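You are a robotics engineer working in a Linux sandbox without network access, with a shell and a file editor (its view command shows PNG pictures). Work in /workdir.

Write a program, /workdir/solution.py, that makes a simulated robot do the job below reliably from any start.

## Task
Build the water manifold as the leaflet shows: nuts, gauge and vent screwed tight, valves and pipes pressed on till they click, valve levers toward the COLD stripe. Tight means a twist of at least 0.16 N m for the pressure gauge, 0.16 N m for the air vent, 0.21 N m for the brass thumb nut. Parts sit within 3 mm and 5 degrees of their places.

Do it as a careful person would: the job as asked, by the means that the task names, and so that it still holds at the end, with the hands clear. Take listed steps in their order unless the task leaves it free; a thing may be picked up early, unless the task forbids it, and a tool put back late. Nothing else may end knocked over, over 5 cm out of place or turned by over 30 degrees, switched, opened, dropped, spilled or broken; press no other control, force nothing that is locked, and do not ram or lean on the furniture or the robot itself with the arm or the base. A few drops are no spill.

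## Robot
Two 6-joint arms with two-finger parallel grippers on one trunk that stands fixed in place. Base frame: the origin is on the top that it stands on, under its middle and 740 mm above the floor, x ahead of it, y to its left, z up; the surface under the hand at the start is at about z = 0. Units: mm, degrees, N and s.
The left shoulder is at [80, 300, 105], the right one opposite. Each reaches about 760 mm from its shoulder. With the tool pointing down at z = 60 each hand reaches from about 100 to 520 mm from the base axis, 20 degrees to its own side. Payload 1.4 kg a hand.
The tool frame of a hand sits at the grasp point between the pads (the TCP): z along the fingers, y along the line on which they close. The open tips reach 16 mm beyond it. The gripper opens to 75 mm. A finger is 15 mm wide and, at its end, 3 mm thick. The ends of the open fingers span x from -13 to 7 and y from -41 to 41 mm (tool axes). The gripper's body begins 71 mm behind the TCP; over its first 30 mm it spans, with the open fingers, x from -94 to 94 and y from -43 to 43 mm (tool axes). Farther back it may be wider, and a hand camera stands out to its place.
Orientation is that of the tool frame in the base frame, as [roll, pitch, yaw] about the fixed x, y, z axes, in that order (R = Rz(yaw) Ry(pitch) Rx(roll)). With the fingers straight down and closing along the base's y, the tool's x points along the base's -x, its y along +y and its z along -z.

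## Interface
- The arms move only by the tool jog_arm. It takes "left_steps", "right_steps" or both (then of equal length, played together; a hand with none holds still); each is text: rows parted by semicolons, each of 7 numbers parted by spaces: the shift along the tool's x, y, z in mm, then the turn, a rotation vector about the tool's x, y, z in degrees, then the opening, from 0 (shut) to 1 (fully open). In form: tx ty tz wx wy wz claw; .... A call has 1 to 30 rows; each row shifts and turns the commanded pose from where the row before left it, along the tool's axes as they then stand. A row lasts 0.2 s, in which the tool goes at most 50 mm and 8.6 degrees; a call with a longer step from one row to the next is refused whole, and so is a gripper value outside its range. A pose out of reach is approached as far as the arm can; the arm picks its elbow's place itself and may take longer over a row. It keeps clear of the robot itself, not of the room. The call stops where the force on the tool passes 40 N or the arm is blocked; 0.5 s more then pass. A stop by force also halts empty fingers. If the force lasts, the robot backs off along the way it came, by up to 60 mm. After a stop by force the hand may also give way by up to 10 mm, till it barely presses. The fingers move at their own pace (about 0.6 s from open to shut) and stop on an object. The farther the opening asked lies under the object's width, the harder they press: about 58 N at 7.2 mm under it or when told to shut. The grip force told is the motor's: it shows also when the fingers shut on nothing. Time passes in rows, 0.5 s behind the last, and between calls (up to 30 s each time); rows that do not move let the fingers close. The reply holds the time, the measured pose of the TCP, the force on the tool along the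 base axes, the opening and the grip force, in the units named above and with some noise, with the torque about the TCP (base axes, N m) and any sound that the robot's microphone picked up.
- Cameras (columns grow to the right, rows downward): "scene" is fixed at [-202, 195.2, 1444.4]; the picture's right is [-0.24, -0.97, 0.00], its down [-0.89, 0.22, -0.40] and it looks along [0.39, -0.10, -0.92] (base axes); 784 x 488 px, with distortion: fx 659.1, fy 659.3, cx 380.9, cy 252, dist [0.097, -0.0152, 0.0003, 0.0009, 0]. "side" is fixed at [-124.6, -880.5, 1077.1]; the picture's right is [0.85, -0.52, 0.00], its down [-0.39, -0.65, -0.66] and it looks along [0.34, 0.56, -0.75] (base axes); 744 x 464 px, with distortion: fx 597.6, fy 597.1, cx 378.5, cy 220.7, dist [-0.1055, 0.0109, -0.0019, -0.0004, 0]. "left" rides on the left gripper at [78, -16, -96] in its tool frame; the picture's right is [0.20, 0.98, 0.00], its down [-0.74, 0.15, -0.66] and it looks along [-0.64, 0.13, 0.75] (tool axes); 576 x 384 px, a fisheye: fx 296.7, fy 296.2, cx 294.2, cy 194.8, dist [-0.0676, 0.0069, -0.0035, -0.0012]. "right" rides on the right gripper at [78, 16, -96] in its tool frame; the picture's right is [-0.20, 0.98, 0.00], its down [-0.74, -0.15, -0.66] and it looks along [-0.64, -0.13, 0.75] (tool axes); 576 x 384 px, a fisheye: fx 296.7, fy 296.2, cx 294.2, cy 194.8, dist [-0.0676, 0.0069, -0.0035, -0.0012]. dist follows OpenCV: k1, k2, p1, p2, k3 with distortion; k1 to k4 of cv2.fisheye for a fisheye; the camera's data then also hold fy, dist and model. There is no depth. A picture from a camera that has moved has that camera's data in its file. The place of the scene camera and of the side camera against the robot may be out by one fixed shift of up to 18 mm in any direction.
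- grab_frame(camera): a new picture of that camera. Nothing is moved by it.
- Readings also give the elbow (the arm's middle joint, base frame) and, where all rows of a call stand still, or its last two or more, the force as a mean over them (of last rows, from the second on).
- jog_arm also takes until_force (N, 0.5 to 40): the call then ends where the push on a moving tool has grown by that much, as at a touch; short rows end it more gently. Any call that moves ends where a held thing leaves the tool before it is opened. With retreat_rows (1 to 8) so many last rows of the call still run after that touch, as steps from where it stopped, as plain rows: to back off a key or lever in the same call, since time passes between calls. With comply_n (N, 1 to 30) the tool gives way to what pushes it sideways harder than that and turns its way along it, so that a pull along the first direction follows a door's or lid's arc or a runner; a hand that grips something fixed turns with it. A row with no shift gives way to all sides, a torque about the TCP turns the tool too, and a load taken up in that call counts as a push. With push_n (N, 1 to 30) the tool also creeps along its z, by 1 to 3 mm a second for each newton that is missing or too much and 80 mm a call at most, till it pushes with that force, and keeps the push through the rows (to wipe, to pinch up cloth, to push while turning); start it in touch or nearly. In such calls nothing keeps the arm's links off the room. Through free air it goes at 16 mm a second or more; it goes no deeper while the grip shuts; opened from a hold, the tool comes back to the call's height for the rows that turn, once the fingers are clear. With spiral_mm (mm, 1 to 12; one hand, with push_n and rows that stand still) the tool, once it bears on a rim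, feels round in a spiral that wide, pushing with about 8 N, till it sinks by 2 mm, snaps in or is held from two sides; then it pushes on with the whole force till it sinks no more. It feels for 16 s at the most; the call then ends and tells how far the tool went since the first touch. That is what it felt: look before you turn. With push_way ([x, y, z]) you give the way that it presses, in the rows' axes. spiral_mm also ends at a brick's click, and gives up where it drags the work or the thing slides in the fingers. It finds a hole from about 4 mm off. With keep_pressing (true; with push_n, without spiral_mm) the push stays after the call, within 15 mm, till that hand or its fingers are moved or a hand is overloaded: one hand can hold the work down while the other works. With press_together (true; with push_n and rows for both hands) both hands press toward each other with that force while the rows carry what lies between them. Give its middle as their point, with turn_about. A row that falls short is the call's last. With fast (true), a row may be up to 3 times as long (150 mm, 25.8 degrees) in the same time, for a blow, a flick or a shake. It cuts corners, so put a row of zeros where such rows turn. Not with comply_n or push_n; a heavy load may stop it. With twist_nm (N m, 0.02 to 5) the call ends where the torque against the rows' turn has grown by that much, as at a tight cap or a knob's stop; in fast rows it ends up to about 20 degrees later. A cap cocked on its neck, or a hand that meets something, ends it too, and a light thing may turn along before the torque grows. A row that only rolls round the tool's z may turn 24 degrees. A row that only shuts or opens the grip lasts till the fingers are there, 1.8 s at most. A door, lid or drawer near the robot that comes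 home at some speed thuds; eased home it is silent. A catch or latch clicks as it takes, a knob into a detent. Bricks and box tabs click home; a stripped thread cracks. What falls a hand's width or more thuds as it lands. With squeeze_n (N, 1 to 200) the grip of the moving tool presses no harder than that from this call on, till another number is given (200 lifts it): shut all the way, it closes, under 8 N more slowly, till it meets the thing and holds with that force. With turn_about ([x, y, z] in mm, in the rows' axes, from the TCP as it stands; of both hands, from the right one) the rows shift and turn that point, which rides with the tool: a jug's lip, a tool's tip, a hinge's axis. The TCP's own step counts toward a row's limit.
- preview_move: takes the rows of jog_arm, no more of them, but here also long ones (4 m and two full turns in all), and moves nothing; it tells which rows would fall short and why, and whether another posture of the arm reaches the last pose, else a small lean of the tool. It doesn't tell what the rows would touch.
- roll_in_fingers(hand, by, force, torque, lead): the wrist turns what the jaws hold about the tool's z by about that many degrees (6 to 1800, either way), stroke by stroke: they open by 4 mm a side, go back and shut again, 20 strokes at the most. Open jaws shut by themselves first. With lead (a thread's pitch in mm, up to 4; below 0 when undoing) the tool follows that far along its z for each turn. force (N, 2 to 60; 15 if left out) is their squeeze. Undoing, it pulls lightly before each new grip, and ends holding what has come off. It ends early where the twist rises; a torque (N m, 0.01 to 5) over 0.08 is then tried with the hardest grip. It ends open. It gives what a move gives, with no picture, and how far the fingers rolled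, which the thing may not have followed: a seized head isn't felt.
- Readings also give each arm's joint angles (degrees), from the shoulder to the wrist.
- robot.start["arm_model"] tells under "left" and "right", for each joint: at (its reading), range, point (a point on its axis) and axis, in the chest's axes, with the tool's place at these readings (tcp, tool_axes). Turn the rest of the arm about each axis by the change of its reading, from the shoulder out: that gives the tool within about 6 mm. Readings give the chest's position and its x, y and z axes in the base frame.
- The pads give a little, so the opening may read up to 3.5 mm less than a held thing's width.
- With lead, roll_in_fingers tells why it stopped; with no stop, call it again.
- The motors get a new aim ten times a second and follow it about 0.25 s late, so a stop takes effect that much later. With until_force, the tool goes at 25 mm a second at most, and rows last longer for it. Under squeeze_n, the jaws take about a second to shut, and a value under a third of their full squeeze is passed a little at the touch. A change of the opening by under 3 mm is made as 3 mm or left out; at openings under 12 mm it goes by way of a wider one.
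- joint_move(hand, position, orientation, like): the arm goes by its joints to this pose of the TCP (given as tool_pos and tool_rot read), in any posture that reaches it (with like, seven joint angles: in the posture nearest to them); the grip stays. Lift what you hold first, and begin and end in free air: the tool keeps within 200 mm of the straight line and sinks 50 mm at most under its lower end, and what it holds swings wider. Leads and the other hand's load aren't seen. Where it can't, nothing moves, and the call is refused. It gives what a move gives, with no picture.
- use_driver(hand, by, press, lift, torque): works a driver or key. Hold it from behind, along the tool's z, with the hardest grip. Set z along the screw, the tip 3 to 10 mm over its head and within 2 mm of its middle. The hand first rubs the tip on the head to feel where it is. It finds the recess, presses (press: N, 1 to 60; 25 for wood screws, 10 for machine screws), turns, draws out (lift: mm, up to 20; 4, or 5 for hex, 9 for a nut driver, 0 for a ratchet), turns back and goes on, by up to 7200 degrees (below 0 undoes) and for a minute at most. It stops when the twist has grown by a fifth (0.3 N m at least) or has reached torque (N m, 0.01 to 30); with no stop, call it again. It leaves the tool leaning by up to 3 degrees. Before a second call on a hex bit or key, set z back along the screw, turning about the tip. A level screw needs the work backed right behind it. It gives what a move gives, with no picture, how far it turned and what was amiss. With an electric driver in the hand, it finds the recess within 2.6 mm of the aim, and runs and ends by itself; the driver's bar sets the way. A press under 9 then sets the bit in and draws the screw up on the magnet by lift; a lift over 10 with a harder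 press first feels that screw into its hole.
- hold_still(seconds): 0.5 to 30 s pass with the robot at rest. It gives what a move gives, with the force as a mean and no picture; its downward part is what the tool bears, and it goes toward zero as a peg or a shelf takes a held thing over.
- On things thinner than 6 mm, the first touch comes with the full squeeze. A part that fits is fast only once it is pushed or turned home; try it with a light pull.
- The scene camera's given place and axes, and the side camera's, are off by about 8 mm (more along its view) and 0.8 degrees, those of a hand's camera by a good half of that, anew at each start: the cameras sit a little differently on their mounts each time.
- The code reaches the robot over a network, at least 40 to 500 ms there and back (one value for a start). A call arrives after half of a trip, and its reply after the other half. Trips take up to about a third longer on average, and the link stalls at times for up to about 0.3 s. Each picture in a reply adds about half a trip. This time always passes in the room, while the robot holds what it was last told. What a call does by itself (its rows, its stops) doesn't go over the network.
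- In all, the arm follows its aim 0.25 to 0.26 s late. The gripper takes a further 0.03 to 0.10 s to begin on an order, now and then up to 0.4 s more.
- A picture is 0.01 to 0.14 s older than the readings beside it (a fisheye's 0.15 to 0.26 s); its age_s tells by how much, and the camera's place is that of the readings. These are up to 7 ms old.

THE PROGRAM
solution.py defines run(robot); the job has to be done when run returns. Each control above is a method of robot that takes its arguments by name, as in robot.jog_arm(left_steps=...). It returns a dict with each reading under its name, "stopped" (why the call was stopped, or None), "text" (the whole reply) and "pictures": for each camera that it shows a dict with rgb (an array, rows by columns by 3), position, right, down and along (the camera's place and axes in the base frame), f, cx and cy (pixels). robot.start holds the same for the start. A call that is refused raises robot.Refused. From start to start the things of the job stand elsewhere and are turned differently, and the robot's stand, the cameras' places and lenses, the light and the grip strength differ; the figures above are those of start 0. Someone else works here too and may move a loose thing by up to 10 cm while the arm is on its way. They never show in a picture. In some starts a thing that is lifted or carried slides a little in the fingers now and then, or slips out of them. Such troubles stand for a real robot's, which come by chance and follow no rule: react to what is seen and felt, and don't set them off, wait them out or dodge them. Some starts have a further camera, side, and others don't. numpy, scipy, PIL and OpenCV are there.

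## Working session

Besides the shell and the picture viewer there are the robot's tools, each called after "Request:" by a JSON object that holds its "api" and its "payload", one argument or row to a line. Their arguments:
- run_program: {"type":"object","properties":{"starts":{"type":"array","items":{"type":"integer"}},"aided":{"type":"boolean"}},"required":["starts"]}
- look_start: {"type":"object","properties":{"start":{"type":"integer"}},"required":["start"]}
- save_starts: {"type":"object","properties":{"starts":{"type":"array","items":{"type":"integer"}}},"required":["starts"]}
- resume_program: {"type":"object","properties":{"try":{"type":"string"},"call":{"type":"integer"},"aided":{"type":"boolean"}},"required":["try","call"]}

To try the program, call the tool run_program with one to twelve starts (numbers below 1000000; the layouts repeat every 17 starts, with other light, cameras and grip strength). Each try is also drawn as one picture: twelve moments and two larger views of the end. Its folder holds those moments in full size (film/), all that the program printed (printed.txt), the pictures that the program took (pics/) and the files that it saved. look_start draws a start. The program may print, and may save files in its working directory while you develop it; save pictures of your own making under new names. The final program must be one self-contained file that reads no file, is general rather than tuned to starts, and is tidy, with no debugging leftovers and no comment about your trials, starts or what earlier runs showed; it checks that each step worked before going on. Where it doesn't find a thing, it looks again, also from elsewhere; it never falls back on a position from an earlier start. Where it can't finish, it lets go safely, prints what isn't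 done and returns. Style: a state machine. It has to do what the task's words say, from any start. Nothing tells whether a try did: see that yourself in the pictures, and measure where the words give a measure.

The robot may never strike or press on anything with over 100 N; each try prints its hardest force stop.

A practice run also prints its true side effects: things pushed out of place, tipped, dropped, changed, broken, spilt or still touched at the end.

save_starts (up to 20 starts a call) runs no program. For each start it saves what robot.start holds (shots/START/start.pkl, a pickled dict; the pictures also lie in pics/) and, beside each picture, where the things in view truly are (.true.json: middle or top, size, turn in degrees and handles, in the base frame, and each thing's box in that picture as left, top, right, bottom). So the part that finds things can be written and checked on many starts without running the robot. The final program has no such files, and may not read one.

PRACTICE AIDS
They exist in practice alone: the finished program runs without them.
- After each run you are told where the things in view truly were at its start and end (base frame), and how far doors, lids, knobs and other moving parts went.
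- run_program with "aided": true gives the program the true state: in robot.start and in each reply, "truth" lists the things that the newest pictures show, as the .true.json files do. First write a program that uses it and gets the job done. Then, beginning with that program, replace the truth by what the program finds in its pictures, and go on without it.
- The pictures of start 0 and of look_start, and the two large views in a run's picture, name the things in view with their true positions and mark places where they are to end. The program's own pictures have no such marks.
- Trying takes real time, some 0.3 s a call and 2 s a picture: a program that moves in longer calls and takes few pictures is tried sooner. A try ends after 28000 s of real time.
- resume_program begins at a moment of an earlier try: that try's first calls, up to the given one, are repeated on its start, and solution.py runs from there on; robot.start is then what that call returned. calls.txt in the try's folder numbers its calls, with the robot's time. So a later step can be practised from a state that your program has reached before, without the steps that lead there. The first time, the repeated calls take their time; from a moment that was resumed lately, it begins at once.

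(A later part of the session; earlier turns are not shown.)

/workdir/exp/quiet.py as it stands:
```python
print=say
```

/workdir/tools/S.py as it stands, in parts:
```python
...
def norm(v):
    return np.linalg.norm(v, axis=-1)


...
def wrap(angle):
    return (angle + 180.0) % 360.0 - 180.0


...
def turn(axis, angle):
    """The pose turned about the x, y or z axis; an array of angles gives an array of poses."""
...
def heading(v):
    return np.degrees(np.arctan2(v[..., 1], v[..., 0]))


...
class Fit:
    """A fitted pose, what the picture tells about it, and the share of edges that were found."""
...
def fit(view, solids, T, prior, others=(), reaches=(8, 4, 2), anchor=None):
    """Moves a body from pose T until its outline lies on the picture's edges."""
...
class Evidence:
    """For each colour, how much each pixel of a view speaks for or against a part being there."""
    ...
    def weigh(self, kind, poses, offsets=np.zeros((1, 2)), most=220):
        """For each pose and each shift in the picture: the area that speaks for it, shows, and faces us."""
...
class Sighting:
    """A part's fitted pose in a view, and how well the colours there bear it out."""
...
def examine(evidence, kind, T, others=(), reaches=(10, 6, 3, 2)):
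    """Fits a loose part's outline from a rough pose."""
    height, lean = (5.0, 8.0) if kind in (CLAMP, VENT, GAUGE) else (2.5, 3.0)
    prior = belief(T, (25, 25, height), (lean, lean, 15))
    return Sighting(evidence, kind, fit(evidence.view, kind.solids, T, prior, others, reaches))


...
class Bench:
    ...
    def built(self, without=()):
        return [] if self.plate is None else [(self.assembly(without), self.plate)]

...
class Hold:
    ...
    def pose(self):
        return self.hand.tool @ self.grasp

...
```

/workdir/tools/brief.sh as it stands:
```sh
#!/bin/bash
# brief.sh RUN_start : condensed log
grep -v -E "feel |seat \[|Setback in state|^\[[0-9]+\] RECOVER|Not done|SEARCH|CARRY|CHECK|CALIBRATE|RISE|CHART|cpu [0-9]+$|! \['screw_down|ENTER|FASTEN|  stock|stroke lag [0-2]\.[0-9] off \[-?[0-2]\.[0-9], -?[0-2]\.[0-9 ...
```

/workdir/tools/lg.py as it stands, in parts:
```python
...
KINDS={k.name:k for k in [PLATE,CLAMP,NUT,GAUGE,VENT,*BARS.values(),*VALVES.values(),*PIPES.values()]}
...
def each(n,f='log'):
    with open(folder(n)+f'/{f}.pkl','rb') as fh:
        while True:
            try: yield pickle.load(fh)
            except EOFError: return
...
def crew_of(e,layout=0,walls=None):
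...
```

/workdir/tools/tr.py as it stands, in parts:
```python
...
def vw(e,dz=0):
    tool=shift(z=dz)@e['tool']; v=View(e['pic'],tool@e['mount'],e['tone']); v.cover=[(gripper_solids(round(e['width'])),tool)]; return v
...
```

```bash
cd /workdir && cat src/09_planning.py; sed -n 150,346p src/03_vision.py
```

```text
# -------------------------------------------------------------------- choosing grips and stops

NEVER = 1e6
WIDE_GAP, NARROW_GAP = 20, 10
GRIP_SLACK, STOP_COST = 2.0, 16.0
SKEWS = np.array([0 * UP, *(yaw * UP + roll for yaw in (-24, -12, 0, 12, 24) for roll in (0 * UP, *ring(13, 0, 6)))])
FINGERTIP = np.array([0.5, 0.0, 16.0])


def tilt_of(tools):
    return angle_between(tools[..., :3, 2], -UP)


def top_of(kind, poses):
    return apply(poses, kind.hull)[..., 2].max(-1)


def opening_for(width, room):
    return min(round(width + room), FULL_OPENING)


def lifted(tools, by):
    """Tool poses moved up the way that keeps a part between the fingers."""
    closing = tools[..., :3, 1]
    way = unit(UP - closing * closing[..., 2:]) * np.asarray(by)[..., None]
    return shift(*np.moveaxis(way, -1, 0)) @ tools


def leaned(arm, tools):
    """Tool poses leaned outward a little, where the arm would not reach them otherwise."""
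    poses = tools.reshape(-1, 4, 4).copy()
    across = np.cross(UP, unit((poses[:, :3, 3] - shoulder(arm.side)) * [1, 1, 0]))
    short = np.arange(len(poses))
    for _ in range(4):
        short = short[arm.reach(poses[short]) < 3]
        if len(short):
            poses[short, :3, :3] = (Rotation.from_rotvec(-3.5 * across[short], degrees=True).as_matrix()
                                    @ poses[short, :3, :3])
    return poses.reshape(tools.shape)


def hovering(arm, tools, tops):
    """Poses above tool poses in which the fingertips are clear of parts of these heights."""
    return leaned(arm, lifted(tools, np.clip(tops + 8 - apply(tools, [FINGERTIP])[..., 0, 2], 18, 45)))


def pose_costs(terrain, tools, widths, tops, straight):
    """How awkward it is to open and shut the fingers round parts at many tool poses.

    From there the tool has to rise by the length straight without leaning, and on over the part's top.
    """
    shape, tools, arm = tools.shape[:-2], tools.reshape(-1, 4, 4), terrain.arm
    costs = np.full(len(tools), NEVER)
    index = np.flatnonzero((tools[:, 2, 2] < -0.4) & (np.abs(tools[:, 2, 1]) < 0.86))
    index = index[arm.reach(tools[index]) > 2.5]
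    tools, widths, tops = tools[index], *(np.broadcast_to(each, shape).ravel()[index] for each in (widths, tops))
    q = arm.solve(tools)
    room = np.minimum(arm.room(q), arm.reach(lifted(tools, straight)))
    reached = (room > 2.5) & (arm.reach(hovering(arm, tools, tops)) > 2.5)
    for width in np.unique(widths):
        k = np.flatnonzero(reached & (widths == width))
        k = k[terrain.admits(q[k], opening_for(width, NARROW_GAP), TIGHT)]
        costs[index[k]] = (8 * ~terrain.admits(q[k], opening_for(width, WIDE_GAP), TIGHT)
                           + 4 * ~terrain.admits(q[k], opening_for(width, WIDE_GAP), NEAR)
                           + 8 * np.exp(-room[k] / 6) + 5 * np.exp((14 - q[k, 2]) / 20)
                           + 0.25 * np.maximum(q[k, 2] - 125, 0)
                           + tilt_of(tools[k]) / 12 + np.interp(np.abs(tools[k, 2, 1]), (0, 0.3, 0.4), (0, 3.6, 40)))
    return costs.reshape(shape)


def widest_opening(terrain, tool, width, rooms=(WIDE_GAP, 15, NARROW_GAP, 7)):
    """As wide an opening round a part as its surroundings allow."""
    q = terrain.arm.solve(tool[None])
    return opening_for(width, next((room for room in rooms if terrain.admits(q, opening_for(width, room), TIGHT)[0]),
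                                   rooms[-1]))


def longest_arc(terrain, seat, hold, width, top, straight):
    """The longest clockwise sweep of a hold round the axis of a seat: its first angle and its span."""
    angles = np.arange(0, -720, -5.0)
    tools = seat @ turn("z", angles) @ hold
    free = pose_costs(terrain, tools, width, top, straight) < NEVER
    free[1:] &= np.abs(np.diff(terrain.arm.solve(tools)[:, 5])) < 30
    spans = [5.0 * (np.argmin(np.r_[free[first:], False]) - 1) for first in range(72)]
    return angles[np.argmax(spans)], max(spans)


def exposure(bench, places):
    """How far places lie out toward the table's edges, off which a part that slips might roll."""
    x, y, used = places[..., 0], places[..., 1], CHART[bench.chart.stood_on][:, 1]
    return np.max([170 - x, used.min() + 60 - y, y - used.max() + 60], 0).clip(0)


def stop_places(bench, part):
    """How much bare table there is round each place, and some roomy places near the plate and a part."""
    free = (bench.heights([part])[::CHART_STEP, ::CHART_STEP] < 1) & bench.chart.bare()
    room = cv2.distanceTransform(np.pad(free, 1).astype(np.uint8), cv2.DIST_L2, 5)[1:-1, 1:-1] * CHART_STEP * CELL
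    merit = np.minimum(room, 100) - 0.12 * norm(CHART - bench.plate[:3, 3]) - 0.04 * norm(CHART - part.centre)
    merit, reach = merit - 0.1 * exposure(bench, CHART), shoulder_range(CHART)
    merit[(room < 40) | (reach < 170) | (reach > 480) | (CHART[..., 0] < 90)] = -np.inf
    places = []
    while len(places) < 26 and merit.max() > -np.inf:
        places.append(CHART[np.unravel_index(merit.argmax(), merit.shape)])
        merit[norm(CHART - places[-1]) < 60] = -np.inf
    return room, places


class Route:
    """The cheapest chain of grips, and of stops on the table between them, from a part to its seat.

    A bold route pays no heed to small parts that lie in the fingers' way, and may brush other things.
    """

    def __init__(self, bench, hands, part, step, bold=False):
        self.bench, self.hands, self.part, self.kind, self.step = bench, hands, part, part.kind, step
        self.bold = bold
        self.terrains = {hand: self.terrain(hand) for hand in hands}
        self.seat = bench.plate @ step.seat
        self.finish = {hand: self.seat_costs(hand, self.kind.grips, self.kind.widths).min(0)
                       + self.kind.grip_costs / 2 for hand in hands}
        self.onward, self.stops = dict(self.finish), None

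    def terrain(self, hand):
        ignored = [part for part in self.bench.loose if part is self.part or self.bold and part.kind in SMALL_KINDS]
        return Terrain((self.bench.heights(ignored) - 4 * self.bold).clip(0), hand.arm, 0.0)

    def costs(self, hand, poses, holds, widths, straight=8.0):
        """For each pose of the part, each of its symmetries and each hold: how awkward that hold is there."""
        found = [np.zeros((0, len(self.kind.symmetries), len(holds)))]
        batch = max(1, 12000 // (len(self.kind.symmetries) * len(holds)))
        for some in (poses[first:first + batch] for first in range(0, len(poses), batch)):
            tools = some[:, None, None] @ self.kind.symmetries[:, None] @ holds
            found.append(pose_costs(self.terrains[hand], tools, widths, top_of(self.kind, some)[:, None, None],
                                    straight))
            for failed, tool in self.bench.mishaps:
                if failed is hand:
                    found[-1] += 14 * (np.abs((tools - tool)[..., :3, :]) < (0.25, 0.25, 0.25, 15)).all((-1, -2))
        return np.concatenate(found)

    def grip_costs(self, hand, poses, straight=8.0):
        return self.costs(hand, poses, self.kind.grips, self.kind.widths, straight) + self.kind.grip_costs / 2

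    def seat_costs(self, hand, holds, widths, above=np.eye(4)):
        costs = self.costs(hand, (above @ self.seat)[None], holds, widths, self.step.joint.entry + 6)[0]
        tilts = tilt_of(self.seat @ self.kind.symmetries[:, None] @ holds)
        if self.step.joint.way == "screw":
            return np.max([np.roll(costs, k, 0) for k in range(3)], 0) + 0.9 * tilts
        if self.step.joint.way == "press":
            return costs + (0.25 if self.kind.round else 2.0) * np.maximum(tilts - 15, 0)
        return costs

    def add_stops(self):
        """Works out what it costs to go on from each stop, and from each grip by way of up to three stops."""
        room, places = stop_places(self.bench, self.part)
        stops = [np.zeros((0, 2, 4, 4))]
        for stop in self.kind.stops:
            yaws = np.arange(0, 1 if self.kind.round and abs(stop[0][2, 2]) > 0.99 else 360, 30)
            stops += [(shift(*place) @ turn("z", yaws))[:, None] @ np.array(stop) for place in places]
        rest, level = self.kind.resting(self.part.pose)
        if level:
            stops += [[[turned_about(self.part.centre, yaw * UP) @ rest] * 2 for yaw in range(0, 360, 30)]]
        stops = np.concatenate(stops)
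        under = tuple(index // CHART_STEP for index in cells(apply(stops[:, 0], self.kind.hull)[..., :2]))
        room = room[under].min(1)
        self.stops = stops[room > 12]
        cramped = 14.0 * (room[room > 12] < 22) + 0.1 * exposure(self.bench, self.stops[:, 0, :3, 3])
        toppled = np.abs(self.stops[:, 0] - self.stops[:, 1]).max((1, 2)) > 0.01
        puts = {hand: self.grip_costs(hand, self.stops[:, 0]).min(1) for hand in self.hands}
        takes = {hand: puts[hand].copy() for hand in self.hands}
        for hand in self.hands:
            takes[hand][toppled] = self.grip_costs(hand, self.stops[toppled, 1]).min(1) + 10
        for _ in range(3):
            self.stop_values = STOP_COST + cramped + np.min(
                [(takes[hand] + self.onward[hand]).min(1) for hand in self.hands], 0)
            self.onward = {hand: np.minimum(self.finish[hand],
                                            (puts[hand] + self.stop_values[:, None]).min(0, initial=NEVER))
                           for hand in self.hands}

    def pick(self, busy):
        """The hand, the skew, the symmetry and the grip to take the part with, or None."""
        for skews in (SKEWS[:1], SKEWS[:len(SKEWS) if self.kind in SMALL_KINDS else 1]):
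            poses = np.array([self.part.askew(skew) for skew in skews])
            here = np.array([self.grip_costs(hand, poses, draw_of(self.part)) + 2 * (hand is not busy)
                             + norm(skews * [2, 2, 1])[:, None, None] for hand in self.hands])
            if here.min() < NEVER and self.stops is None and self.totals(here).min() > 2 * STOP_COST:
                self.add_stops()
            totals = self.totals(here)
            if totals.min() < NEVER:
                k, skew, symmetry, grip = np.unravel_index(totals.argmin(), totals.shape)
                return self.hands[k], skews[skew], self.kind.symmetries[symmetry], grip
        return None

    def totals(self, here):
        return here + np.array([self.onward[hand] for hand in self.hands])[:, None, None]

    def put(self, hand, grasp, width, seat_allowed=True):
        """Where to take the held part: a stop, or None for its seat, and the symmetry to do that in.

        With no place for it, the symmetry is None too. A part that sits deeper in the fingers than was
        meant is let go a little above the table.
        """
        hold, options = (inv(grasp) @ shift(z=-GRIP_SLACK))[None], [(NEVER, None, None)]
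        for above in shift(z=np.array([0, 2, 4, 7, 10])):
            if seat_allowed:
                costs = self.seat_costs(hand, hold, width, above)[:, 0]
                options.append((costs.min(), None, self.kind.symmetries[costs.argmin()]))
            if self.stops is None and options[-1][0] > 1.6 * STOP_COST:
                self.add_stops()
            if self.stops is not None and len(self.stops):
                costs = (self.costs(hand, above @ self.stops[:, 0], hold, width)[..., 0]
                         + np.minimum(self.stop_values, NEVER / 2)[:, None])
                k, symmetry = np.unravel_index(costs.argmin(), costs.shape)
                options.append((costs.min(), (above @ self.stops[k, 0], self.stops[k, 1]),
                                self.kind.symmetries[symmetry]))
            best = min(options, key=lambda option: option[0])
            if best[0] < NEVER / 4:
                break
        return best[1:]


def draw_of(part):
    """How far a part has to be drawn straight up before it is free."""
    return 38.0 if part.hole else 8.0
        slope = profile[:, 3:] - profile[:, :-3]
        j = 2 + np.argmax(slope[:, 2:-2], 1)
        before, peak, after = slope[rows, j - 1], slope[rows, j], slope[rows, j + 1]
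        fine = np.clip(0.5 * (before - after) / np.minimum(before - 2 * peak + after, -1e-6), -1, 1)
        contrast = norm(change) ** 2
        return offset + (j + fine) * 0.5 - 2.75, clarity * contrast / (contrast + 225)


class Solid:
    """A convex piece of one colour. Its edges count toward a fit's score as much as it is traced."""

    def __init__(self, points, colour, traced=True):
        hull = ConvexHull(points)
        P = self.points = hull.points
        self.colour, self.traced = colour, traced
        _, first, face = np.unique(np.round(hull.equations, 4) + 0.0, axis=0,
                                   return_index=True, return_inverse=True)
        self.planes, self.triangles = hull.equations[first], P[hull.simplices]
        self.normals = hull.equations[:, :3]
        edges = np.array([(*np.delete(hull.simplices[i], k), face[i], face[j])
                          for i, near in enumerate(hull.neighbors) for k, j in enumerate(near)
                          if face[i] < face[j]])
        self.ends, self.faces = edges[:, :2], edges[:, 2:]
        self.middle = (P.min(0) + P.max(0)) / 2
        self.radius = norm(P - self.middle).max()
        self.pieces = self.cut(40.0)

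    def placed(self, T):
        return Solid(apply(T, self.points), self.colour, self.traced)

    def cut(self, length):
        """The corners of slices no longer than the given length."""
        axis = np.ptp(self.points, axis=0).argmax()
        low, high = self.points[:, axis].min(), self.points[:, axis].max()
        count = int(np.ceil((high - low) / length))
        if count == 1:
            return [self.points]
        a, b = self.points[self.ends[:, 0]], self.points[self.ends[:, 1]]
        span = (b - a)[:, axis] + 1e-9
        pieces = []
        for start, end in itertools.pairwise(np.linspace(low, high, count + 1)):
            t = np.clip((np.array([[start], [end]]) - a[:, axis]) / span, 0, 1)
            P = (a + (b - a) * t[..., None]).reshape(-1, 3)
            P = P[(P[:, axis] > start - 1e-3) & (P[:, axis] < end + 1e-3)]
            pieces.append(np.unique(P.round(2), axis=0))
        return pieces


def box(x, y, z, colour, traced=True):
    return Solid(grid(x, y, z), colour, traced)


def drum(width, z, colour, at=np.eye(4), sides=20, phase=0.0, traced=True):
    """A cylinder along z, or a cone if two widths are given."""
    widths = np.broadcast_to(width, 2) * (1.008 if sides > 8 else 1.0)
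    points = np.vstack([ring(w / 2, level, sides, phase=phase) for w, level in zip(widths, z)])
    return Solid(apply(at, points), colour, traced)


class Skin:
    """Points spread evenly over the outside of some solids, with their normals and colours."""

    WAYS = unit([way for way in grid(*[range(-2, 3)] * 3) if np.abs(way).max() == 2])

    def __init__(self, solids, spacing):
        chance, found = np.random.default_rng(0), []
        for solid in solids:
            a, b, c = np.moveaxis(solid.triangles, 1, 0)
            areas = np.cumsum(norm(np.cross(b - a, c - a))) / 2 / spacing ** 2
            weight = 2.0 if solid.colour in (GREY, WOOD) and areas[-1] > 300 else 1.0
            k = np.searchsorted(areas, np.arange(0.5, areas[-1], weight ** 3))
            shares = chance.dirichlet(np.ones(3), len(k))
            P, N = (solid.triangles[k] * shares[..., None]).sum(1), solid.normals[k]
            outside = np.all([((P + out * N) @ s.planes[:, :3].T + s.planes[:, 3]).max(1) > 0
                              for s in solids for out in (0.05, 0.6)], 0)
            if solid.colour != WOOD:
                found.append(np.c_[P, N, np.full((len(k), 2), (solid.colour, weight ** 3 * spacing ** 2))][outside])
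        found = np.vstack(found)
        self.points, self.normals, self.areas = found[:, :3], found[:, 3:6], found[:, 7]
        self.colours, self.solids = found[:, 6].astype(int), solids

    @functools.cache
    def exposed(self, way):
        """Which points the solids themselves do not hide from one of the ways."""
        eye = 2000 * self.WAYS[way]
        hidden = cast([(self.solids, np.eye(4))], eye, unit(self.points - eye))[0] < norm(self.points - eye) - 1
        return ~hidden | (self.normals @ self.WAYS[way] < 0.05)


def cast(bodies, eye, rays):
    """Depth, colour and body number of what each ray hits first."""
    depth, colour, owner = np.full(len(rays), 1e9), np.full(len(rays), -1), np.full(len(rays), -1)
    for number, (solids, T) in enumerate(bodies):
        origin, d = (eye - T[:3, 3]) @ T[:3, :3], rays @ T[:3, :3]
        middles = np.array([s.middle for s in solids]) - origin
        spare = norm(middles) ** 2 - np.array([s.radius for s in solids]) ** 2
        near = (middles @ d.T > np.sqrt(np.maximum(spare, 0))[:, None]) | (spare < 0)[:, None]
        for k in np.flatnonzero(near.any(1)):
            planes, i = solids[k].planes, np.flatnonzero(near[k])
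            slope = planes[:, :3] @ d[i].T
            t = -(planes[:, :3] @ origin + planes[:, 3])[:, None] / np.where(
                np.abs(slope) < 1e-12, 1e-12, slope)
            leaving = slope > -1e-12
            enter, leave = np.where(leaving, -1e9, t).max(0), np.where(leaving, t, 1e9).min(0)
            hit = (enter < leave) & (enter > 0) & (enter < depth[i])
            depth[i[hit]], colour[i[hit]], owner[i[hit]] = enter[hit], solids[k].colour, number
    return depth, colour, owner


@dataclass
class Outline:
    """Points of a body where two colours meet in a view, with their normals in the picture."""
    points: np.ndarray
    normal: np.ndarray
    inner: np.ndarray
    outer: np.ndarray
    weight: np.ndarray


def trace(view, solids, T, others, spacing):
    seen = inv(view.pose) @ T
    eye = inv(seen)[:3, 3]
    ends, owner = [], []
    for k, solid in enumerate(solids):
        if solid.traced:
            front = (solid.planes[:, :3] @ eye + solid.planes[:, 3] > 0)[solid.faces]
            ends.append(solid.points[solid.ends[front[:, 0] != front[:, 1]]])
            owner += [k] * len(ends[-1])
    a, b = np.moveaxis(np.vstack(ends), 1, 0)
    counts = np.radians(angle_between(a - eye, b - eye)) * view.focal[0] / spacing
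    starts = np.r_[0, np.cumsum(counts)]
    marks = np.arange(0.5, starts[-1])
    edge = np.searchsorted(starts, marks) - 1
    P = a[edge] + (b - a)[edge] * ((marks - starts[edge]) / counts[edge])[:, None]
    X = apply(seen, P)
    uv = view.pixel(X)
    ok = view.inside(uv) & (X[:, 2] > 5)
    P, uv, depth, along, owner = P[ok], uv[ok], norm(X[ok]), (b - a)[edge[ok]], np.array(owner, int)[edge[ok]]
    out = unit(np.cross(P - eye, along))
    out *= np.sign(((P - np.array([s.middle for s in solids])[owner]) * out).sum(1))[:, None]
    normal = unit((view.pixel(apply(seen, P + along * 1e-3)) - uv)[:, ::-1] * [1, -1])
    normal *= np.sign(((view.pixel(apply(seen, P + out * 0.1)) - uv) * normal).sum(1))[:, None]
    pixel_size = (depth / view.focal[0])[:, None]
    rays = unit(np.vstack([P + out * pixel_size * k - eye for k in (-0.15, -1.6, 0.9, 2.2)]))
    hits = cast([(solids, T), *view.cover, *others], view.eye, rays @ T[:3, :3].T)
    far, colour, body = (h.reshape(4, -1) for h in hits)
    inner, weight = (np.array([getattr(s, name) for s in solids])[owner] for name in ("colour", "traced"))
    rimmed = (inner == GREY) & (colour[2] == BLACK) & (colour[3] < 0) & (body[2] == 0)
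    ok = ((body[0] == 0) & (far[0] > depth - 4) & (colour[0] == inner) & (colour[1] == inner)
          & (colour[2] != inner) & ((colour[3] == colour[2]) | rimmed))
    return Outline(P[ok], normal[ok], inner[ok], colour[3][ok], weight[ok] * 1.0)


def outline_slopes(view, T, outline):
    """Pixel places of an outline, and how its points move along their normals with the pose."""
    seen = inv(view.pose) @ T
    X = apply(seen, outline.points)
    uv = view.pixel(X)
    G = np.stack([((view.pixel(X + 0.01 * seen[:3, k]) - uv) * outline.normal).sum(1) * 100
                  for k in range(3)], 1)
    return uv, np.c_[G, np.radians(np.cross(outline.points, G))]


@dataclass
class Fit:
    """A fitted pose, what the picture tells about it, and the share of edges that were found."""
    pose: np.ndarray
    information: np.ndarray
    score: float = 0.0
    count: int = 0


def belief(T, place, angle, axes=np.eye(4)):
    """The information matrix of spreads that are given along the axes of another pose."""
    R = np.kron(np.eye(2), axes[:3, :3].T @ T[:3, :3])
    spreads = np.r_[np.broadcast_to(place, 3), np.broadcast_to(angle, 3)]
    return R.T @ np.diag(spreads ** -2.0) @ R


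def fit(view, solids, T, prior, others=(), reaches=(8, 4, 2), anchor=None):
    """Moves a body from pose T until its outline lies on the picture's edges."""
    anchor = T if anchor is None else anchor
    for reach in reaches:
        outline = trace(view, solids, T, others, 4.5 if reach > 5 else 3.0)
        if len(outline.points) < 8:
            return Fit(T, np.zeros((6, 6)))
        for _ in range(2):
            uv, J = outline_slopes(view, T, outline)
            offset, clarity = view.edges(uv, outline, reach)
            clarity, x, away = clarity * (clarity > 0.15), np.zeros(6), untwist(inv(anchor) @ T)
            for scale in reach * np.array([0.6, 0.4, 0.25, 0.25]):
                weight = clarity / ((1 + ((offset - J @ x) / scale) ** 2) * max(1.0, scale)) ** 2
                information = (J.T * weight) @ J
                x = np.linalg.solve(information + prior, J.T @ (weight * offset) - prior @ away)
            T = T @ twist(x)
    found = np.minimum(2 * clarity, 1) * np.exp(-0.5 * ((offset - J @ x) / 0.9) ** 2)
    return Fit(T, information, float(np.average(found, weights=outline.weight)), len(found))
```

```bash
cd /workdir/tools && cat tr.py | head -40; cat > t70.py <<'E'
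from lg import *
R='016_start87'
ims=[]
for e in each(R):
    if e['t']>280: break
    bars=[(k,T[:3,3].round(),round(heading(T[:3,0])),round(q,2)) for k,T,q,h in e['loose'] if 'red bar' in k]
    fb=[(round(heading(T[:3,0])),round(sc,2),c) for n,T,sc,c in e['bodies'] if n=='red bar']
    tr=[(t['centre'],t['yaw']) for t in (e['truth'] or []) if 'red banded' in t['name']]
    print(e['n'],round(e['t']),e['tag'],bars,fb,tr)
E
python t70.py
```

```text
import pickle,glob,sys,numpy as np,cv2
from S import *
np.set_printoptions(precision=2,suppress=True,linewidth=190)
def load(n,f='trace'): return pickle.load(open(glob.glob(f'/workdir/runs/{n}')[0]+f'/{f}.pkl','rb'))
def extra(e): return [l for l in (e['text'] or '').split('\n') if l and not l.startswith(('left_','right_','chest','time_s')) and 'joints allow' not in l]
def save(name,rgb): cv2.imwrite(f'/workdir/v/{name}.png',np.ascontiguousarray(rgb[...,::-1]))
def sheet(name,ims,cols=2,s=1.0,labels=None):
    ims=[cv2.resize(i,None,fx=s,fy=s,interpolation=cv2.INTER_CUBIC if s>1 else cv2.INTER_AREA) for i in ims]
    H=max(i.shape[0] for i in ims); W=max(i.shape[1] for i in ims); out=np.zeros((-(-len(ims)//cols)*H,cols*W,3),np.uint8)
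    for k,i in enumerate(ims):
        y,x=k//cols*H,k%cols*W; out[y:y+i.shape[0],x:x+i.shape[1]]=i
        if labels is not None:
            for c,w in(((0,0,0),3),((255,255,0),1)): cv2.putText(out,str(labels[k]),(x+3,y+14),0,.45,c,w)
    save(name,out)
def gam(im): return (255*(im/255.)**.75).astype(np.uint8)
def over(v,bodies,s=2,crop=None,others=()):
    im=cv2.resize(gam(v.rgb),None,fx=s,fy=s,interpolation=cv2.INTER_CUBIC)
    for solids,T in bodies:
        o=trace(v,solids,T,others,2.)
        for p in v.project(apply(T,o.points)):
            x,y=((p+.5)*s-.5).round().astype(int); im[max(y-(s>2),0):y+1,max(x-(s>2),0):x+1]=(0,255,0)
    return im if crop is None else im[max(0,int(crop[1]*s)):int(crop[3]*s),max(0,int(crop[0]*s)):int(crop[2]*s)]
import json
def truth(n): return json.load(open(f'/workdir/shots/{n%17}/pics/000_scene.true.json'))['things']
def start(n): return pickle.load(open(f'/workdir/shots/{n}/start.pkl','rb'))
PAL=np.array([[150,110,60],[190,190,190],[20,20,20],[255,0,0],[0,60,255],[255,220,0],[255,120,0]],np.float32)
def clsimg(v): return (v.chances/255.@PAL).clip(0,255).astype(np.uint8)
def ortho(v,im,z=0,step=1):
    P=map_places()[::step,::step]; uv=v.project(np.dstack([P,np.full(P.shape[:2],z)])); o=sample(im,uv); o[~v.inside(uv,0)]=0
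    return o[::-1,::-1]
def vw(e,dz=0):
    tool=shift(z=dz)@e['tool']; v=View(e['pic'],tool@e['mount'],e['tone']); v.cover=[(gripper_solids(round(e['width'])),tool)]; return v
def desc(s):
    T=s.fit.pose; return f"{s.kind.name} {apply(T,s.kind.middle).round(1).tolist()} tilt {angle_between(T[:3,2],UP):.0f} sh {s.share:.2f} fit {s.fit.score:.2f}"
1 15 _run_module_as_main _run_code calibrate [] [] [([423.0, 296.0, 27.0], 0.0)]
2 17 _run_module_as_main _run_code calibrate [] [] [([423.0, 296.0, 27.0], 0.0)]
3 26 _run_module_as_main _run_code calibrate [] [] [([423.0, 296.0, 27.0], 0.0)]
4 28 _run_module_as_main _run_code calibrate [] [] [([423.0, 296.0, 27.0], 0.0)]
5 29 _run_module_as_main _run_code calibrate [] [] [([423.0, 296.0, 27.0], 0.0)]
6 44 _run_module_as_main _run_code calibrate [] [] [([423.0, 296.0, 27.0], 0.0)]
7 46 _run_module_as_main _run_code calibrate [] [] [([423.0, 296.0, 27.0], 0.0)]
8 55 _run_module_as_main _run_code calibrate [] [] [([423.0, 296.0, 27.0], 0.0)]
9 57 _run_module_as_main _run_code calibrate [] [] [([423.0, 296.0, 27.0], 0.0)]
10 58 _run_module_as_main _run_code calibrate [] [(-179, 0.63, 176)] [([423.0, 296.0, 27.0], 0.0)]
11 75 _run_code search look [('red bar', array([412., 296.,   0.]), -180, np.float64(0.32))] [] [([423.0, 296.0, 27.0], 0.0)]
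12 85 _run_code search look [('red bar', array([412., 296.,   0.]), -180, np.float64(0.32))] [] [([423.0, 296.0, 27.0], 0.0)]
13 88 _run_code search look [('red bar', array([412., 296.,   0.]), -180, np.float64(0.32))] [(-180, 0.67, 276)] [([423.0, 296.0, 27.0], 0.0)]
14 92 _run_code search look [('red bar', array([413., 295.,   0.]), -180, np.float64(0.52))] [(-23, 0.07, 128), (157, 0.06, 133)] [([423.0, 296.0, 27.0], 0.0)]
15 97 _run_code search look [('red bar', array([413., 295.,   0.]), -180, np.float64(0.52))] [] [([423.0, 296.0, 27.0], 0.0)]
16 104 _run_code search look [('red bar', array([413., 295.,   0.]), -180, np.float64(0.52))] [(-180, 0.61, 178)] [([423.0, 296.0, 27.0], 0.0)]
17 113 _run_code search look [('red bar', array([413., 296.,   0.]), -180, np.float64(0.52))] [] [([423.0, 296.0, 27.0], 0.0)]
18 117 _run_code search look [('red bar', array([413., 296.,   0.]), -180, np.float64(0.52))] [] [([423.0, 296.0, 27.0], 0.0)]
19 120 _run_code search look [('red bar', array([413., 296.,   0.]), -180, np.float64(0.52))] [(-24, 0.13, 84), (-47, 0.04, 92)] [([423.0, 296.0, 27.0], 0.0)]
20 125 _run_code search look [('red bar', array([413., 296.,   0.]), -180, np.float64(0.52))] [(-180, 0.61, 190), (0, 0.63, 207), (-180, 0.6, 194), (-180, 0.41, 150), (0, 0.48, 175), (-180, 0.61, 191)] [([423.0, 296.0, 27.0], 0.0)]
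21 137 _run_code search look [('red bar', array([413., 295.,   0.]), -180, np.float64(0.52))] [] [([423.0, 296.0, 27.0], 0.0)]
22 147 _run_code search look [('red bar', array([413., 295.,   0.]), -180, np.float64(0.52))] [(-180, 0.73, 165), (14, 0.07, 132), (-170, 0.07, 127), (-161, 0.06, 212), (14, 0.05, 209), (-160, 0.04, 227), (41, 0.05, 257)] [([423.0, 296.0, 27.0], 0.0)]
23 152 _run_code search look [('red bar', array([414., 295.,   0.]), -180, np.float64(0.52))] [] [([423.0, 296.0, 27.0], 0.0)]
24 155 _run_code search look [('red bar', array([414., 295.,   0.]), -180, np.float64(0.52))] [(-180, 0.62, 330)] [([423.0, 296.0, 27.0], 0.0)]
25 159 _run_code search look [('red bar', array([413., 296.,   0.]), -180, np.float64(0.52))] [] [([423.0, 296.0, 27.0], 0.0)]
26 162 _run_code search look [('red bar', array([413., 296.,   0.]), -180, np.float64(0.52))] [(-95, 0.06, 224), (82, 0.06, 238), (49, 0.04, 218), (88, 0.04, 224), (-96, 0.04, 235), (52, 0.03, 221), (-103, 0.08, 234), (87, 0.05, 212), (55, 0.06, 217), (-145, 0.03, 255), (30, 0.04, 247), (170, 0.09, 193), (42, 0.05, 266), (45, 0.05, 168), (-79, 0.03, 214), (101, 0.05, 193), (67, 0.05, 128), (87, 0.05, 214), (74, 0.07, 224)] [([423.0, 296.0, 27.0], 0.0)]
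27 169 _run_code search look [('red bar', array([413., 296.,   0.]), -180, np.float64(0.52))] [] [([423.0, 296.0, 27.0], 0.0)]
28 176 _run_code search look [('red bar', array([413., 296.,   0.]), -180, np.float64(0.52))] [] [([423.0, 296.0, 27.0], 0.0)]
29 179 _run_code inspect look [('red bar', array([413., 296.,   0.]), -180, np.float64(0.52))] [(-180, 0.65, 419), (-119, 0.05, 151), (33, 0.06, 152), (30, 0.07, 126), (59, 0.07, 149), (37, 0.07, 127), (-145, 0.1, 117), (65, 0.07, 178), (-139, 0.05, 148), (62, 0.07, 108)] [([423.0, 296.0, 27.0], 0.0)]
30 185 _run_code inspect look [('red bar', array([413., 295.,   0.]), -180, np.float64(0.59))] [(-180, 0.64, 452)] [([423.0, 296.0, 27.0], 0.0)]
31 188 _run_code inspect look [('red bar', array([413., 295.,   0.]), -180, np.float64(0.62))] [(-180, 0.62, 341)] [([423.0, 296.0, 27.0], 0.0)]
32 190 _run_code inspect look [('red bar', array([413., 296.,   0.]), -180, np.float64(0.62))] [(-180, 0.62, 346)] [([423.0, 296.0, 27.0], 0.0)]
33 195 _run_code pick look [('red bar', array([413., 296.,   1.]), -180, np.float64(0.62))] [(-180, 0.71, 261)] [([423.0, 296.0, 27.0], 0.0)]
34 202 _run_code carry look [('red bar', array([414., 296.,   0.]), -180, np.float64(0.62))] [] [([423.0, 296.0, 27.0], 0.0)]
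35 207 _run_code enter look [('red bar', array([414., 296.,   0.]), -180, np.float64(0.62))] [] [([423.0, 296.0, 27.0], 0.0)]
36 218 check see_placed look [('red bar', array([414., 296.,   0.]), -180, np.float64(0.62))] [] [([423.0, 296.0, 27.0], 0.0)]
37 221 _run_code inspect look [('red bar', array([414., 296.,   0.]), -180, np.float64(0.62))] [(-180, 0.62, 441)] [([423.0, 296.0, 27.0], 0.0)]
38 225 _run_code pick look [('red bar', array([413., 296.,   0.]), -180, np.float64(0.62))] [(-180, 0.66, 452), (1, 0.56, 339)] [([423.0, 296.0, 27.0], 0.0)]
39 232 _run_code carry look [] [(-180, 0.62, 402)] [([421.0, 296.0, 68.0], 0.0)]
40 238 carry set_down look [] [(-92, 0.58, 413)] [([202.0, 549.0, 60.0], 88.0)]
41 248 _run_code pick look [('red bar', array([200., 530.,   0.]), -90, 0.45)] [(-90, 0.61, 385)] [([200.0, 540.0, 27.0], 90.0)]
42 255 _run_code carry look [] [(-90, 0.43, 434), (-90, 0.39, 459), (-93, 0.18, 415), (-89, 0.11, 470)] [([199.0, 538.0, 71.0], 90.0)]
43 262 _run_code enter look [] [(-91, 0.41, 379)] [([367.0, 59.0, 108.0], 89.0)]
44 274 check see_placed look [] [(-90, 0.59, 330)] [([363.0, 58.0, 41.0], 90.0)]
45 278 _run_code search look [] [] [([363.0, 58.0, 41.0], 90.0)]
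```

```bash
cd /workdir/tools && cat > t71.py <<'E'
from lg import *
import sys
FL=turn('z',180)
def edges(f): return f.score*f.count
for n in range(85,97):
  R=f'016_start{n}'
  for e in each(R):
    if e['t']>330: break
    if e['plate'] is None or not e['loose']: continue
    v=None
    for k,T,q,h in e['loose']:
        if 'bar' not in k: continue
        tr=[t for t in (e['truth'] or []) if k.split()[0]+' banded' in t['name']]
        if not tr or tr[0]['tilt']>10: continue
        if v is None: v=vw(e); ev=Evidence(v); C=crew_of(e,n)
        kind=KINDS[k]; s0=Sighting(ev,kind,Fit(T,None)); d=norm(s0.centre-v.eye)
        if s0.visible<.3 or d>640 or norm(s0.centre-tr[0]['centre'])>30: continue
        if abs(wrap(heading(T[:3,0])-tr[0]['yaw']))>90: T=T@FL
        oth=[b.body for b in C.bench.loose if b.kind is not kind]+C.bench.built()
        a=examine(ev,kind,T,oth); b=examine(ev,kind,a.pose@FL,oth,(3,2))
        va=ev.weigh(kind,np.array([a.pose,a.pose@FL]),most=2000)[0][:,0]
        print(n,e['n'],k[:3],f'd{d:.0f} vis{s0.visible:.2f} sc {a.fit.score:.2f} {b.fit.score:.2f} n {a.fit.count} {b.fit.count} de {edges(a.fit)-edges(b.fit):.0f} sh {a.share:.2f} {b.share:.2f} dv {va[0]-va[1]:.0f}')
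E
time python t71.py > ../v/t71.txt; wc -l ../v/t71.txt; python - <<'E'
import re,numpy as np
L=open('/workdir/v/t71.txt').read().splitlines()
A=[]
for l in L:
    w=l.split(); A.append((float(w[3][1:]),float(w[4][3:]),float(w[6]),float(w[7]),float(w[12]),float(w[14]),float(w[15]),float(w[17])))
A=np.array(A)
for name,x in (('score',A[:,2]-A[:,3]),('de',A[:,4]),('share',A[:,5]-A[:,6]),('dv',A[:,7])): print(name,np.percentile(x,[0,2,5,10,25,50,90]).round(2),(x<0).sum())
for l,a in zip(L,A):
    if a[7]<30 or a[2]-a[3]<0.0: print(l)
E
```

```text
203 ../v/t71.txt
score [-0.05  0.    0.01  0.04  0.06  0.08  0.12] 3
de [-15.     1.04   4.1    8.    14.    22.    44.  ] 3
share [-0.13 -0.08 -0.03  0.    0.04  0.08  0.16] 20
dv [-692.   -449.44 -290.6  -157.6    96.5   500.   1120.2 ] 40
85 19 blu d262 vis0.83 sc 0.70 0.55 n 341 353 de 43 sh 0.50 0.46 dv -36
85 20 blu d251 vis0.37 sc 0.70 0.52 n 208 197 de 44 sh 0.50 0.52 dv -108
86 12 blu d365 vis0.46 sc 0.69 0.61 n 167 167 de 13 sh 0.59 0.63 dv -657
86 13 blu d319 vis0.66 sc 0.75 0.66 n 300 283 de 38 sh 0.71 0.70 dv -40
86 16 blu d214 vis0.68 sc 0.76 0.69 n 419 367 de 67 sh 0.51 0.51 dv -78
86 17 blu d196 vis0.50 sc 0.73 0.72 n 381 320 de 47 sh 0.65 0.60 dv -312
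87 12 blu d374 vis0.58 sc 0.71 0.65 n 183 183 de 11 sh 0.71 0.67 dv -181
87 13 blu d285 vis0.67 sc 0.77 0.71 n 344 319 de 35 sh 0.65 0.64 dv -17
87 16 blu d370 vis0.54 sc 0.74 0.66 n 213 201 de 26 sh 0.58 0.57 dv -642
87 16 red d361 vis0.48 sc 0.69 0.61 n 192 179 de 24 sh 0.45 0.55 dv -412
88 21 blu d410 vis0.34 sc 0.66 0.71 n 66 50 de 8 sh 0.59 0.44 dv 604
88 29 red d175 vis0.59 sc 0.70 0.64 n 457 452 de 28 sh 0.37 0.33 dv -8
88 29 blu d254 vis0.65 sc 0.73 0.71 n 318 271 de 40 sh 0.60 0.64 dv -298
88 30 blu d241 vis0.82 sc 0.71 0.63 n 421 376 de 64 sh 0.53 0.50 dv -159
88 33 blu d259 vis0.67 sc 0.77 0.72 n 392 377 de 32 sh 0.64 0.58 dv -79
88 37 blu d175 vis0.58 sc 0.68 0.61 n 439 424 de 38 sh 0.33 0.35 dv -358
88 39 blu d176 vis0.58 sc 0.69 0.65 n 429 417 de 22 sh 0.39 0.37 dv -145
89 12 red d381 vis0.81 sc 0.60 0.53 n 222 243 de 3 sh 0.57 0.55 dv -192
89 14 red d301 vis0.56 sc 0.67 0.58 n 230 211 de 31 sh 0.66 0.61 dv -152
89 28 blu d210 vis0.78 sc 0.60 0.51 n 432 363 de 75 sh 0.20 0.21 dv -39
90 19 blu d196 vis0.39 sc 0.72 0.69 n 369 305 de 57 sh 0.54 0.67 dv -692
91 12 red d391 vis0.46 sc 0.67 0.66 n 158 154 de 4 sh 0.60 0.64 dv -584
91 26 blu d153 vis0.44 sc 0.71 0.62 n 380 409 de 16 sh 0.45 0.46 dv -58
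92 15 blu d349 vis0.65 sc 0.67 0.59 n 262 247 de 27 sh 0.56 0.49 dv -190
92 17 blu d266 vis0.45 sc 0.76 0.67 n 222 209 de 30 sh 0.64 0.65 dv -166
92 18 red d187 vis0.58 sc 0.69 0.64 n 405 388 de 28 sh 0.33 0.34 dv -260
92 18 blu d256 vis0.45 sc 0.75 0.72 n 296 242 de 49 sh 0.49 0.54 dv -231
92 19 blu d232 vis0.70 sc 0.73 0.67 n 354 285 de 67 sh 0.58 0.57 dv -111
93 13 red d314 vis0.52 sc 0.68 0.68 n 236 210 de 18 sh 0.64 0.62 dv -172
93 21 red d178 vis0.33 sc 0.75 0.71 n 255 209 de 43 sh 0.43 0.49 dv -247
93 22 red d150 vis0.40 sc 0.71 0.64 n 354 316 de 47 sh 0.49 0.50 dv -53
93 26 blu d197 vis0.60 sc 0.68 0.64 n 426 423 de 18 sh 0.39 0.37 dv -126
93 33 red d181 vis0.58 sc 0.66 0.63 n 438 417 de 24 sh 0.33 0.30 dv -23
94 22 red d553 vis0.44 sc 0.68 0.59 n 87 92 de 5 sh 0.43 0.45 dv -269
94 27 blu d352 vis0.38 sc 0.68 0.65 n 140 133 de 9 sh 0.48 0.46 dv -25
95 12 blu d328 vis0.53 sc 0.63 0.61 n 277 258 de 18 sh 0.53 0.48 dv -293
95 20 blu d339 vis0.32 sc 0.74 0.62 n 133 119 de 24 sh 0.50 0.46 dv -2
95 28 blu d561 vis0.38 sc 0.52 0.53 n 80 81 de -1 sh 0.40 0.53 dv -451
95 32 red d226 vis0.61 sc 0.69 0.57 n 355 292 de 79 sh 0.47 0.55 dv -51
95 33 red d201 vis0.55 sc 0.69 0.62 n 389 324 de 68 sh 0.63 0.55 dv 9
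95 34 red d328 vis0.70 sc 0.67 0.66 n 242 236 de 5 sh 0.51 0.51 dv -120
95 40 red d170 vis0.58 sc 0.67 0.64 n 431 422 de 19 sh 0.34 0.31 dv 15
96 15 red d419 vis0.31 sc 0.51 0.52 n 132 117 de 7 sh 0.40 0.49 dv -321
real	0m22.483s
user	0m21.650s
sys	0m0.873s
```

```bash
cd /workdir && tools/brief.sh 016_start86 170 | awk -F'[][]' '$2>180 && $2<560' | grep -v "stroke lag"; echo ======; tools/brief.sh 016_start89 170 | awk -F'[][]' '$2>160 && $2<640' | grep -v "stroke lag"
```

```text
[186] peck [-0,-1,21] tilt 2 F [3,0,14]
[190] peck [0,-0,11] tilt 2 F [0,0,1]
[192] laid True [0,1,-1]
[195] placed? fit 0.59 n102 share 0.89 vis 1.00 [-1,-0,-0,-0,-0,0] turned 0 fast True
[195] truth clamp bar [-128,-1,48] 1 0 [42,54] 
[195] PICK 3:clamp ([424,573,10],0.62)
[195] route left grip 42 [6,11,-12] tilt 17 finish 999 onward 28
[201] INSPECT 3:clamp ([424,573,10],0.62)
[207] ## Setback the clamp is not made out 
[207] PICK 3:clamp ([421,560,18],0.6)
[207] route left grip 32 tilt 4 finish 999 onward 27
[221] ## Setback the fingers did not get hold of the clamp 
[221] INSPECT 3:clamp ([424,573,10],0.62)
[226] PICK 3:clamp ([422,566,18],0.82)
[226] route left grip 16 [-6,11,12] tilt 17 finish 9 onward 9
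[242] ## Setback the fingers did not get hold of the clamp 
[242] INSPECT 3:clamp ([422,560,19],0.0)
[247] ## Setback the clamp is not made out 
[247] INSPECT 3:clamp ([422,560,19],0.0)
[258] ## Setback the clamp is not made out 
[258] INSPECT 3:clamp ([422,566,18],0.0)
[260] ## Setback the clamp is not made out 
[265] anchor False
[274] anchor False
[286] anchor False
[312] anchor False
[329] anchor False
[344] INSPECT 3:clamp ([484,-205,21],0.75)
[350] INSPECT 3:clamp ([489,-28,22],0.45)
[384] anchor False
[388] INSPECT 3:clamp ([429,573,5],0.3)
[391] ## Setback the clamp is not made out 
[391] INSPECT 3:clamp ([429,573,5],0.3)
[402] PICK 3:clamp ([421,575,5],0.47)
[402] route left grip 5 tilt 10 finish 2 onward 2
[415] ## Setback the fingers did not get hold of the clamp 
[415] INSPECT 3:clamp ([421,575,5],0.0)
[422] PICK 3:clamp ([421,571,12],0.68)
[422] route left grip 48 tilt 16 finish 999 onward 84
[436] #65 took q0.68 [419,573,12] width 11.5 F [-0,-0,-2]
[436] stop at [360,360,8]
[447] INSPECT 3:clamp ([360,362,5],0.0)
[457] PICK 3:clamp ([359,356,5],0.56)
[457] route left grip 5 tilt 10 finish 2 onward 2
[471] #69 took q0.72 [360,357,11] width 21.1 F [1,0,-1]
[482] peck [1,1,10] tilt 4 F [0,0,1]
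[484] laid True [-0,-0,2]
[487] placed? fit 0.83 n84 share 0.84 vis 1.00 [0,0,1,0,0,-0] turned 0 fast True
[487] truth clamp bar [128,0,49] 0 175 [42,56] 
[487] PICK 4:nut ([301,601,6],0.93)
[487] route left grip 5 tilt 0 finish 0 onward 0
[500] #73 took q0.93 [300,600,7] width 25.3 F [0,0,-3]
[508] peck [-0,-0,11] tilt 0 F [1,2,9]
[512] peck [-0,0,11] tilt 0 F [1,2,9]
[517] peck [1,-1,11] tilt 0 F [-1,2,7]
[521] peck [0,-0,11] tilt 0 F [1,0,9]
[522] ## Setback the nut does not go onto its seat 
[529] peck [0,1,5] tilt 0 F [3,0,4]
[536] screwed on 205.0 [-0,-0,5]
[539] placed? fit 0.81 n59 share 0.90 vis 1.00 [0,0,-1,0,0,-0] turned 205 fast False
[539] truth brass thumb nut [-128,0,68] 58 0 [61,75] 
[539] strokes left tilt 0 span 205.0
======
[161] placed? fit 0.66 n370 share 0.31 vis 0.70 [-1,-0,0,0,-0,-0] turned 0 fast True
[161] truth red banded manifold bar [8,36,41] 0 0 [14,68] 
[161] INSPECT 1:blue bar ([578,479,27],0.51)
[169] PICK 1:blue bar ([580,479,28],0.67)
[169] route left grip 19 tilt 20 finish 3 onward 3
[184] ## Setback the fingers did not get hold of the blue bar 
[184] INSPECT 1:blue bar ([580,479,28],0.0)
[188] PICK 1:blue bar ([581,479,28],0.7)
[188] route left grip 34 tilt 30 finish 4 onward 4
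[202] ## Setback the fingers did not get hold of the blue bar 
[202] INSPECT 1:blue bar ([581,479,28],0.0)
[209] PICK 1:blue bar ([580,478,28],0.67)
[209] route left grip 47 tilt 20 finish 7 onward 7
[224] #28 took q0.67 [580,478,28] width 25.8 F [-3,-0,-6]
[237] peck [0,-0,12] tilt 20 F [0,0,-3]
[238] laid True [0,0,1]
[243] placed? fit 0.58 n380 share 0.21 vis 0.86 [0,-0,0,-0,0,0] turned 0 fast True
[243] truth blue banded manifold bar [10,-37,41] 0 0 [14,68] 
[243] PICK 2:clamp ([161,464,11],0.5)
[243] route left grip 52 tilt 0 finish 999 onward 84
[254] PICK 2:clamp ([159,476,6],0.73)
[254] route left grip 4 tilt 0 finish 1 onward 1
[266] ## Setback the fingers did not get hold of the clamp 
[266] INSPECT 2:clamp ([159,476,6],0.0)
[270] PICK 2:clamp ([162,476,14],0.76)
[270] route left grip 51 tilt 15 finish 999 onward 84
[274] PICK 2:clamp ([160,476,20],0.61)
[274] route left grip 51 tilt 30 finish 999 onward 84
[278] PICK 2:clamp ([160,476,7],0.59)
[278] route left grip 4 tilt 0 finish 1 onward 1
[296] ## Setback the fingers did not get hold of the clamp 
[296] PICK 2:clamp ([283,612,13],0.79)
[296] route left grip 4 tilt 3 finish 1 onward 1
[307] #38 took q0.73 [291,613,14] width 21.0 F [-0,0,-1]
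[315] peck [0,0,12] tilt 0 F [0,0,1]
[316] laid False [0,-0,8]
[322] peck [-0,-1,29] tilt 1 F [3,0,15]
[329] peck [-1,-0,28] tilt 1 F [3,-0,14]
[336] peck [0,0,10] tilt 0 F [-1,1,0]
[338] laid True [0,1,6]
[341] placed? fit 0.48 n65 share 0.89 vis 1.00 [-0,0,0,0,-0,0] turned 0 fast True
[341] truth clamp bar [-127,0,48] 1 0 [42,54] 
[341] INSPECT 3:clamp ([158,476,6],0.0)
[346] PICK 3:clamp ([158,476,7],0.81)
[346] route left grip 5 tilt 10 finish 3 onward 3
[366] ## Setback the fingers did not get hold of the clamp 
[366] INSPECT 3:clamp ([159,476,5],0.0)
[372] PICK 3:clamp ([159,475,6],0.81)
[372] route left grip 7 tilt 30 finish 3 onward 3
[387] ## Setback the fingers did not get hold of the clamp 
[387] INSPECT 3:clamp ([159,475,6],0.0)
[391] PICK 3:clamp ([159,475,6],0.75)
[391] route left grip 5 tilt 10 finish 3 onward 3
[404] ## Setback the fingers did not get hold of the clamp 
[404] INSPECT 3:clamp ([159,475,6],0.0)
[409] PICK 3:clamp ([160,476,7],0.56)
[409] route left grip 32 tilt 10 finish 10 onward 10
[421] #49 took q0.71 [157,479,6] width 21.2 F [-0,0,-1]
[431] peck [1,-0,14] tilt 9 F [0,-0,0]
[432] laid True [0,0,1]
[436] placed? fit 0.68 n79 share 0.82 vis 1.00 [0,0,0,0,0,0] turned 0 fast True
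[436] truth clamp bar [128,0,48] -179 0 [42,54] 
[436] PICK 4:nut ([472,251,8],0.63)
[436] route left grip 5 tilt 0 finish 1 onward 1
[448] #53 took q0.87 [470,250,7] width 26.2 F [-0,0,-2]
[465] peck [0,-1,11] tilt 1 F [1,-0,7]
[472] peck [-0,0,6] tilt 1 F [2,-0,5]
[480] screwed on 205.0 [-0,0,5]
[484] placed? fit 0.79 n58 share 0.90 vis 1.00 [0,0,-1,-0,0,0] turned 205 fast False
[484] truth brass thumb nut [-128,0,68] 13 0 [61,75] 
[484] strokes left tilt 0 span 205.0
[608] ## Setback the nut is not between the fingers 
[608] strokes left tilt 0 span 205.0
```

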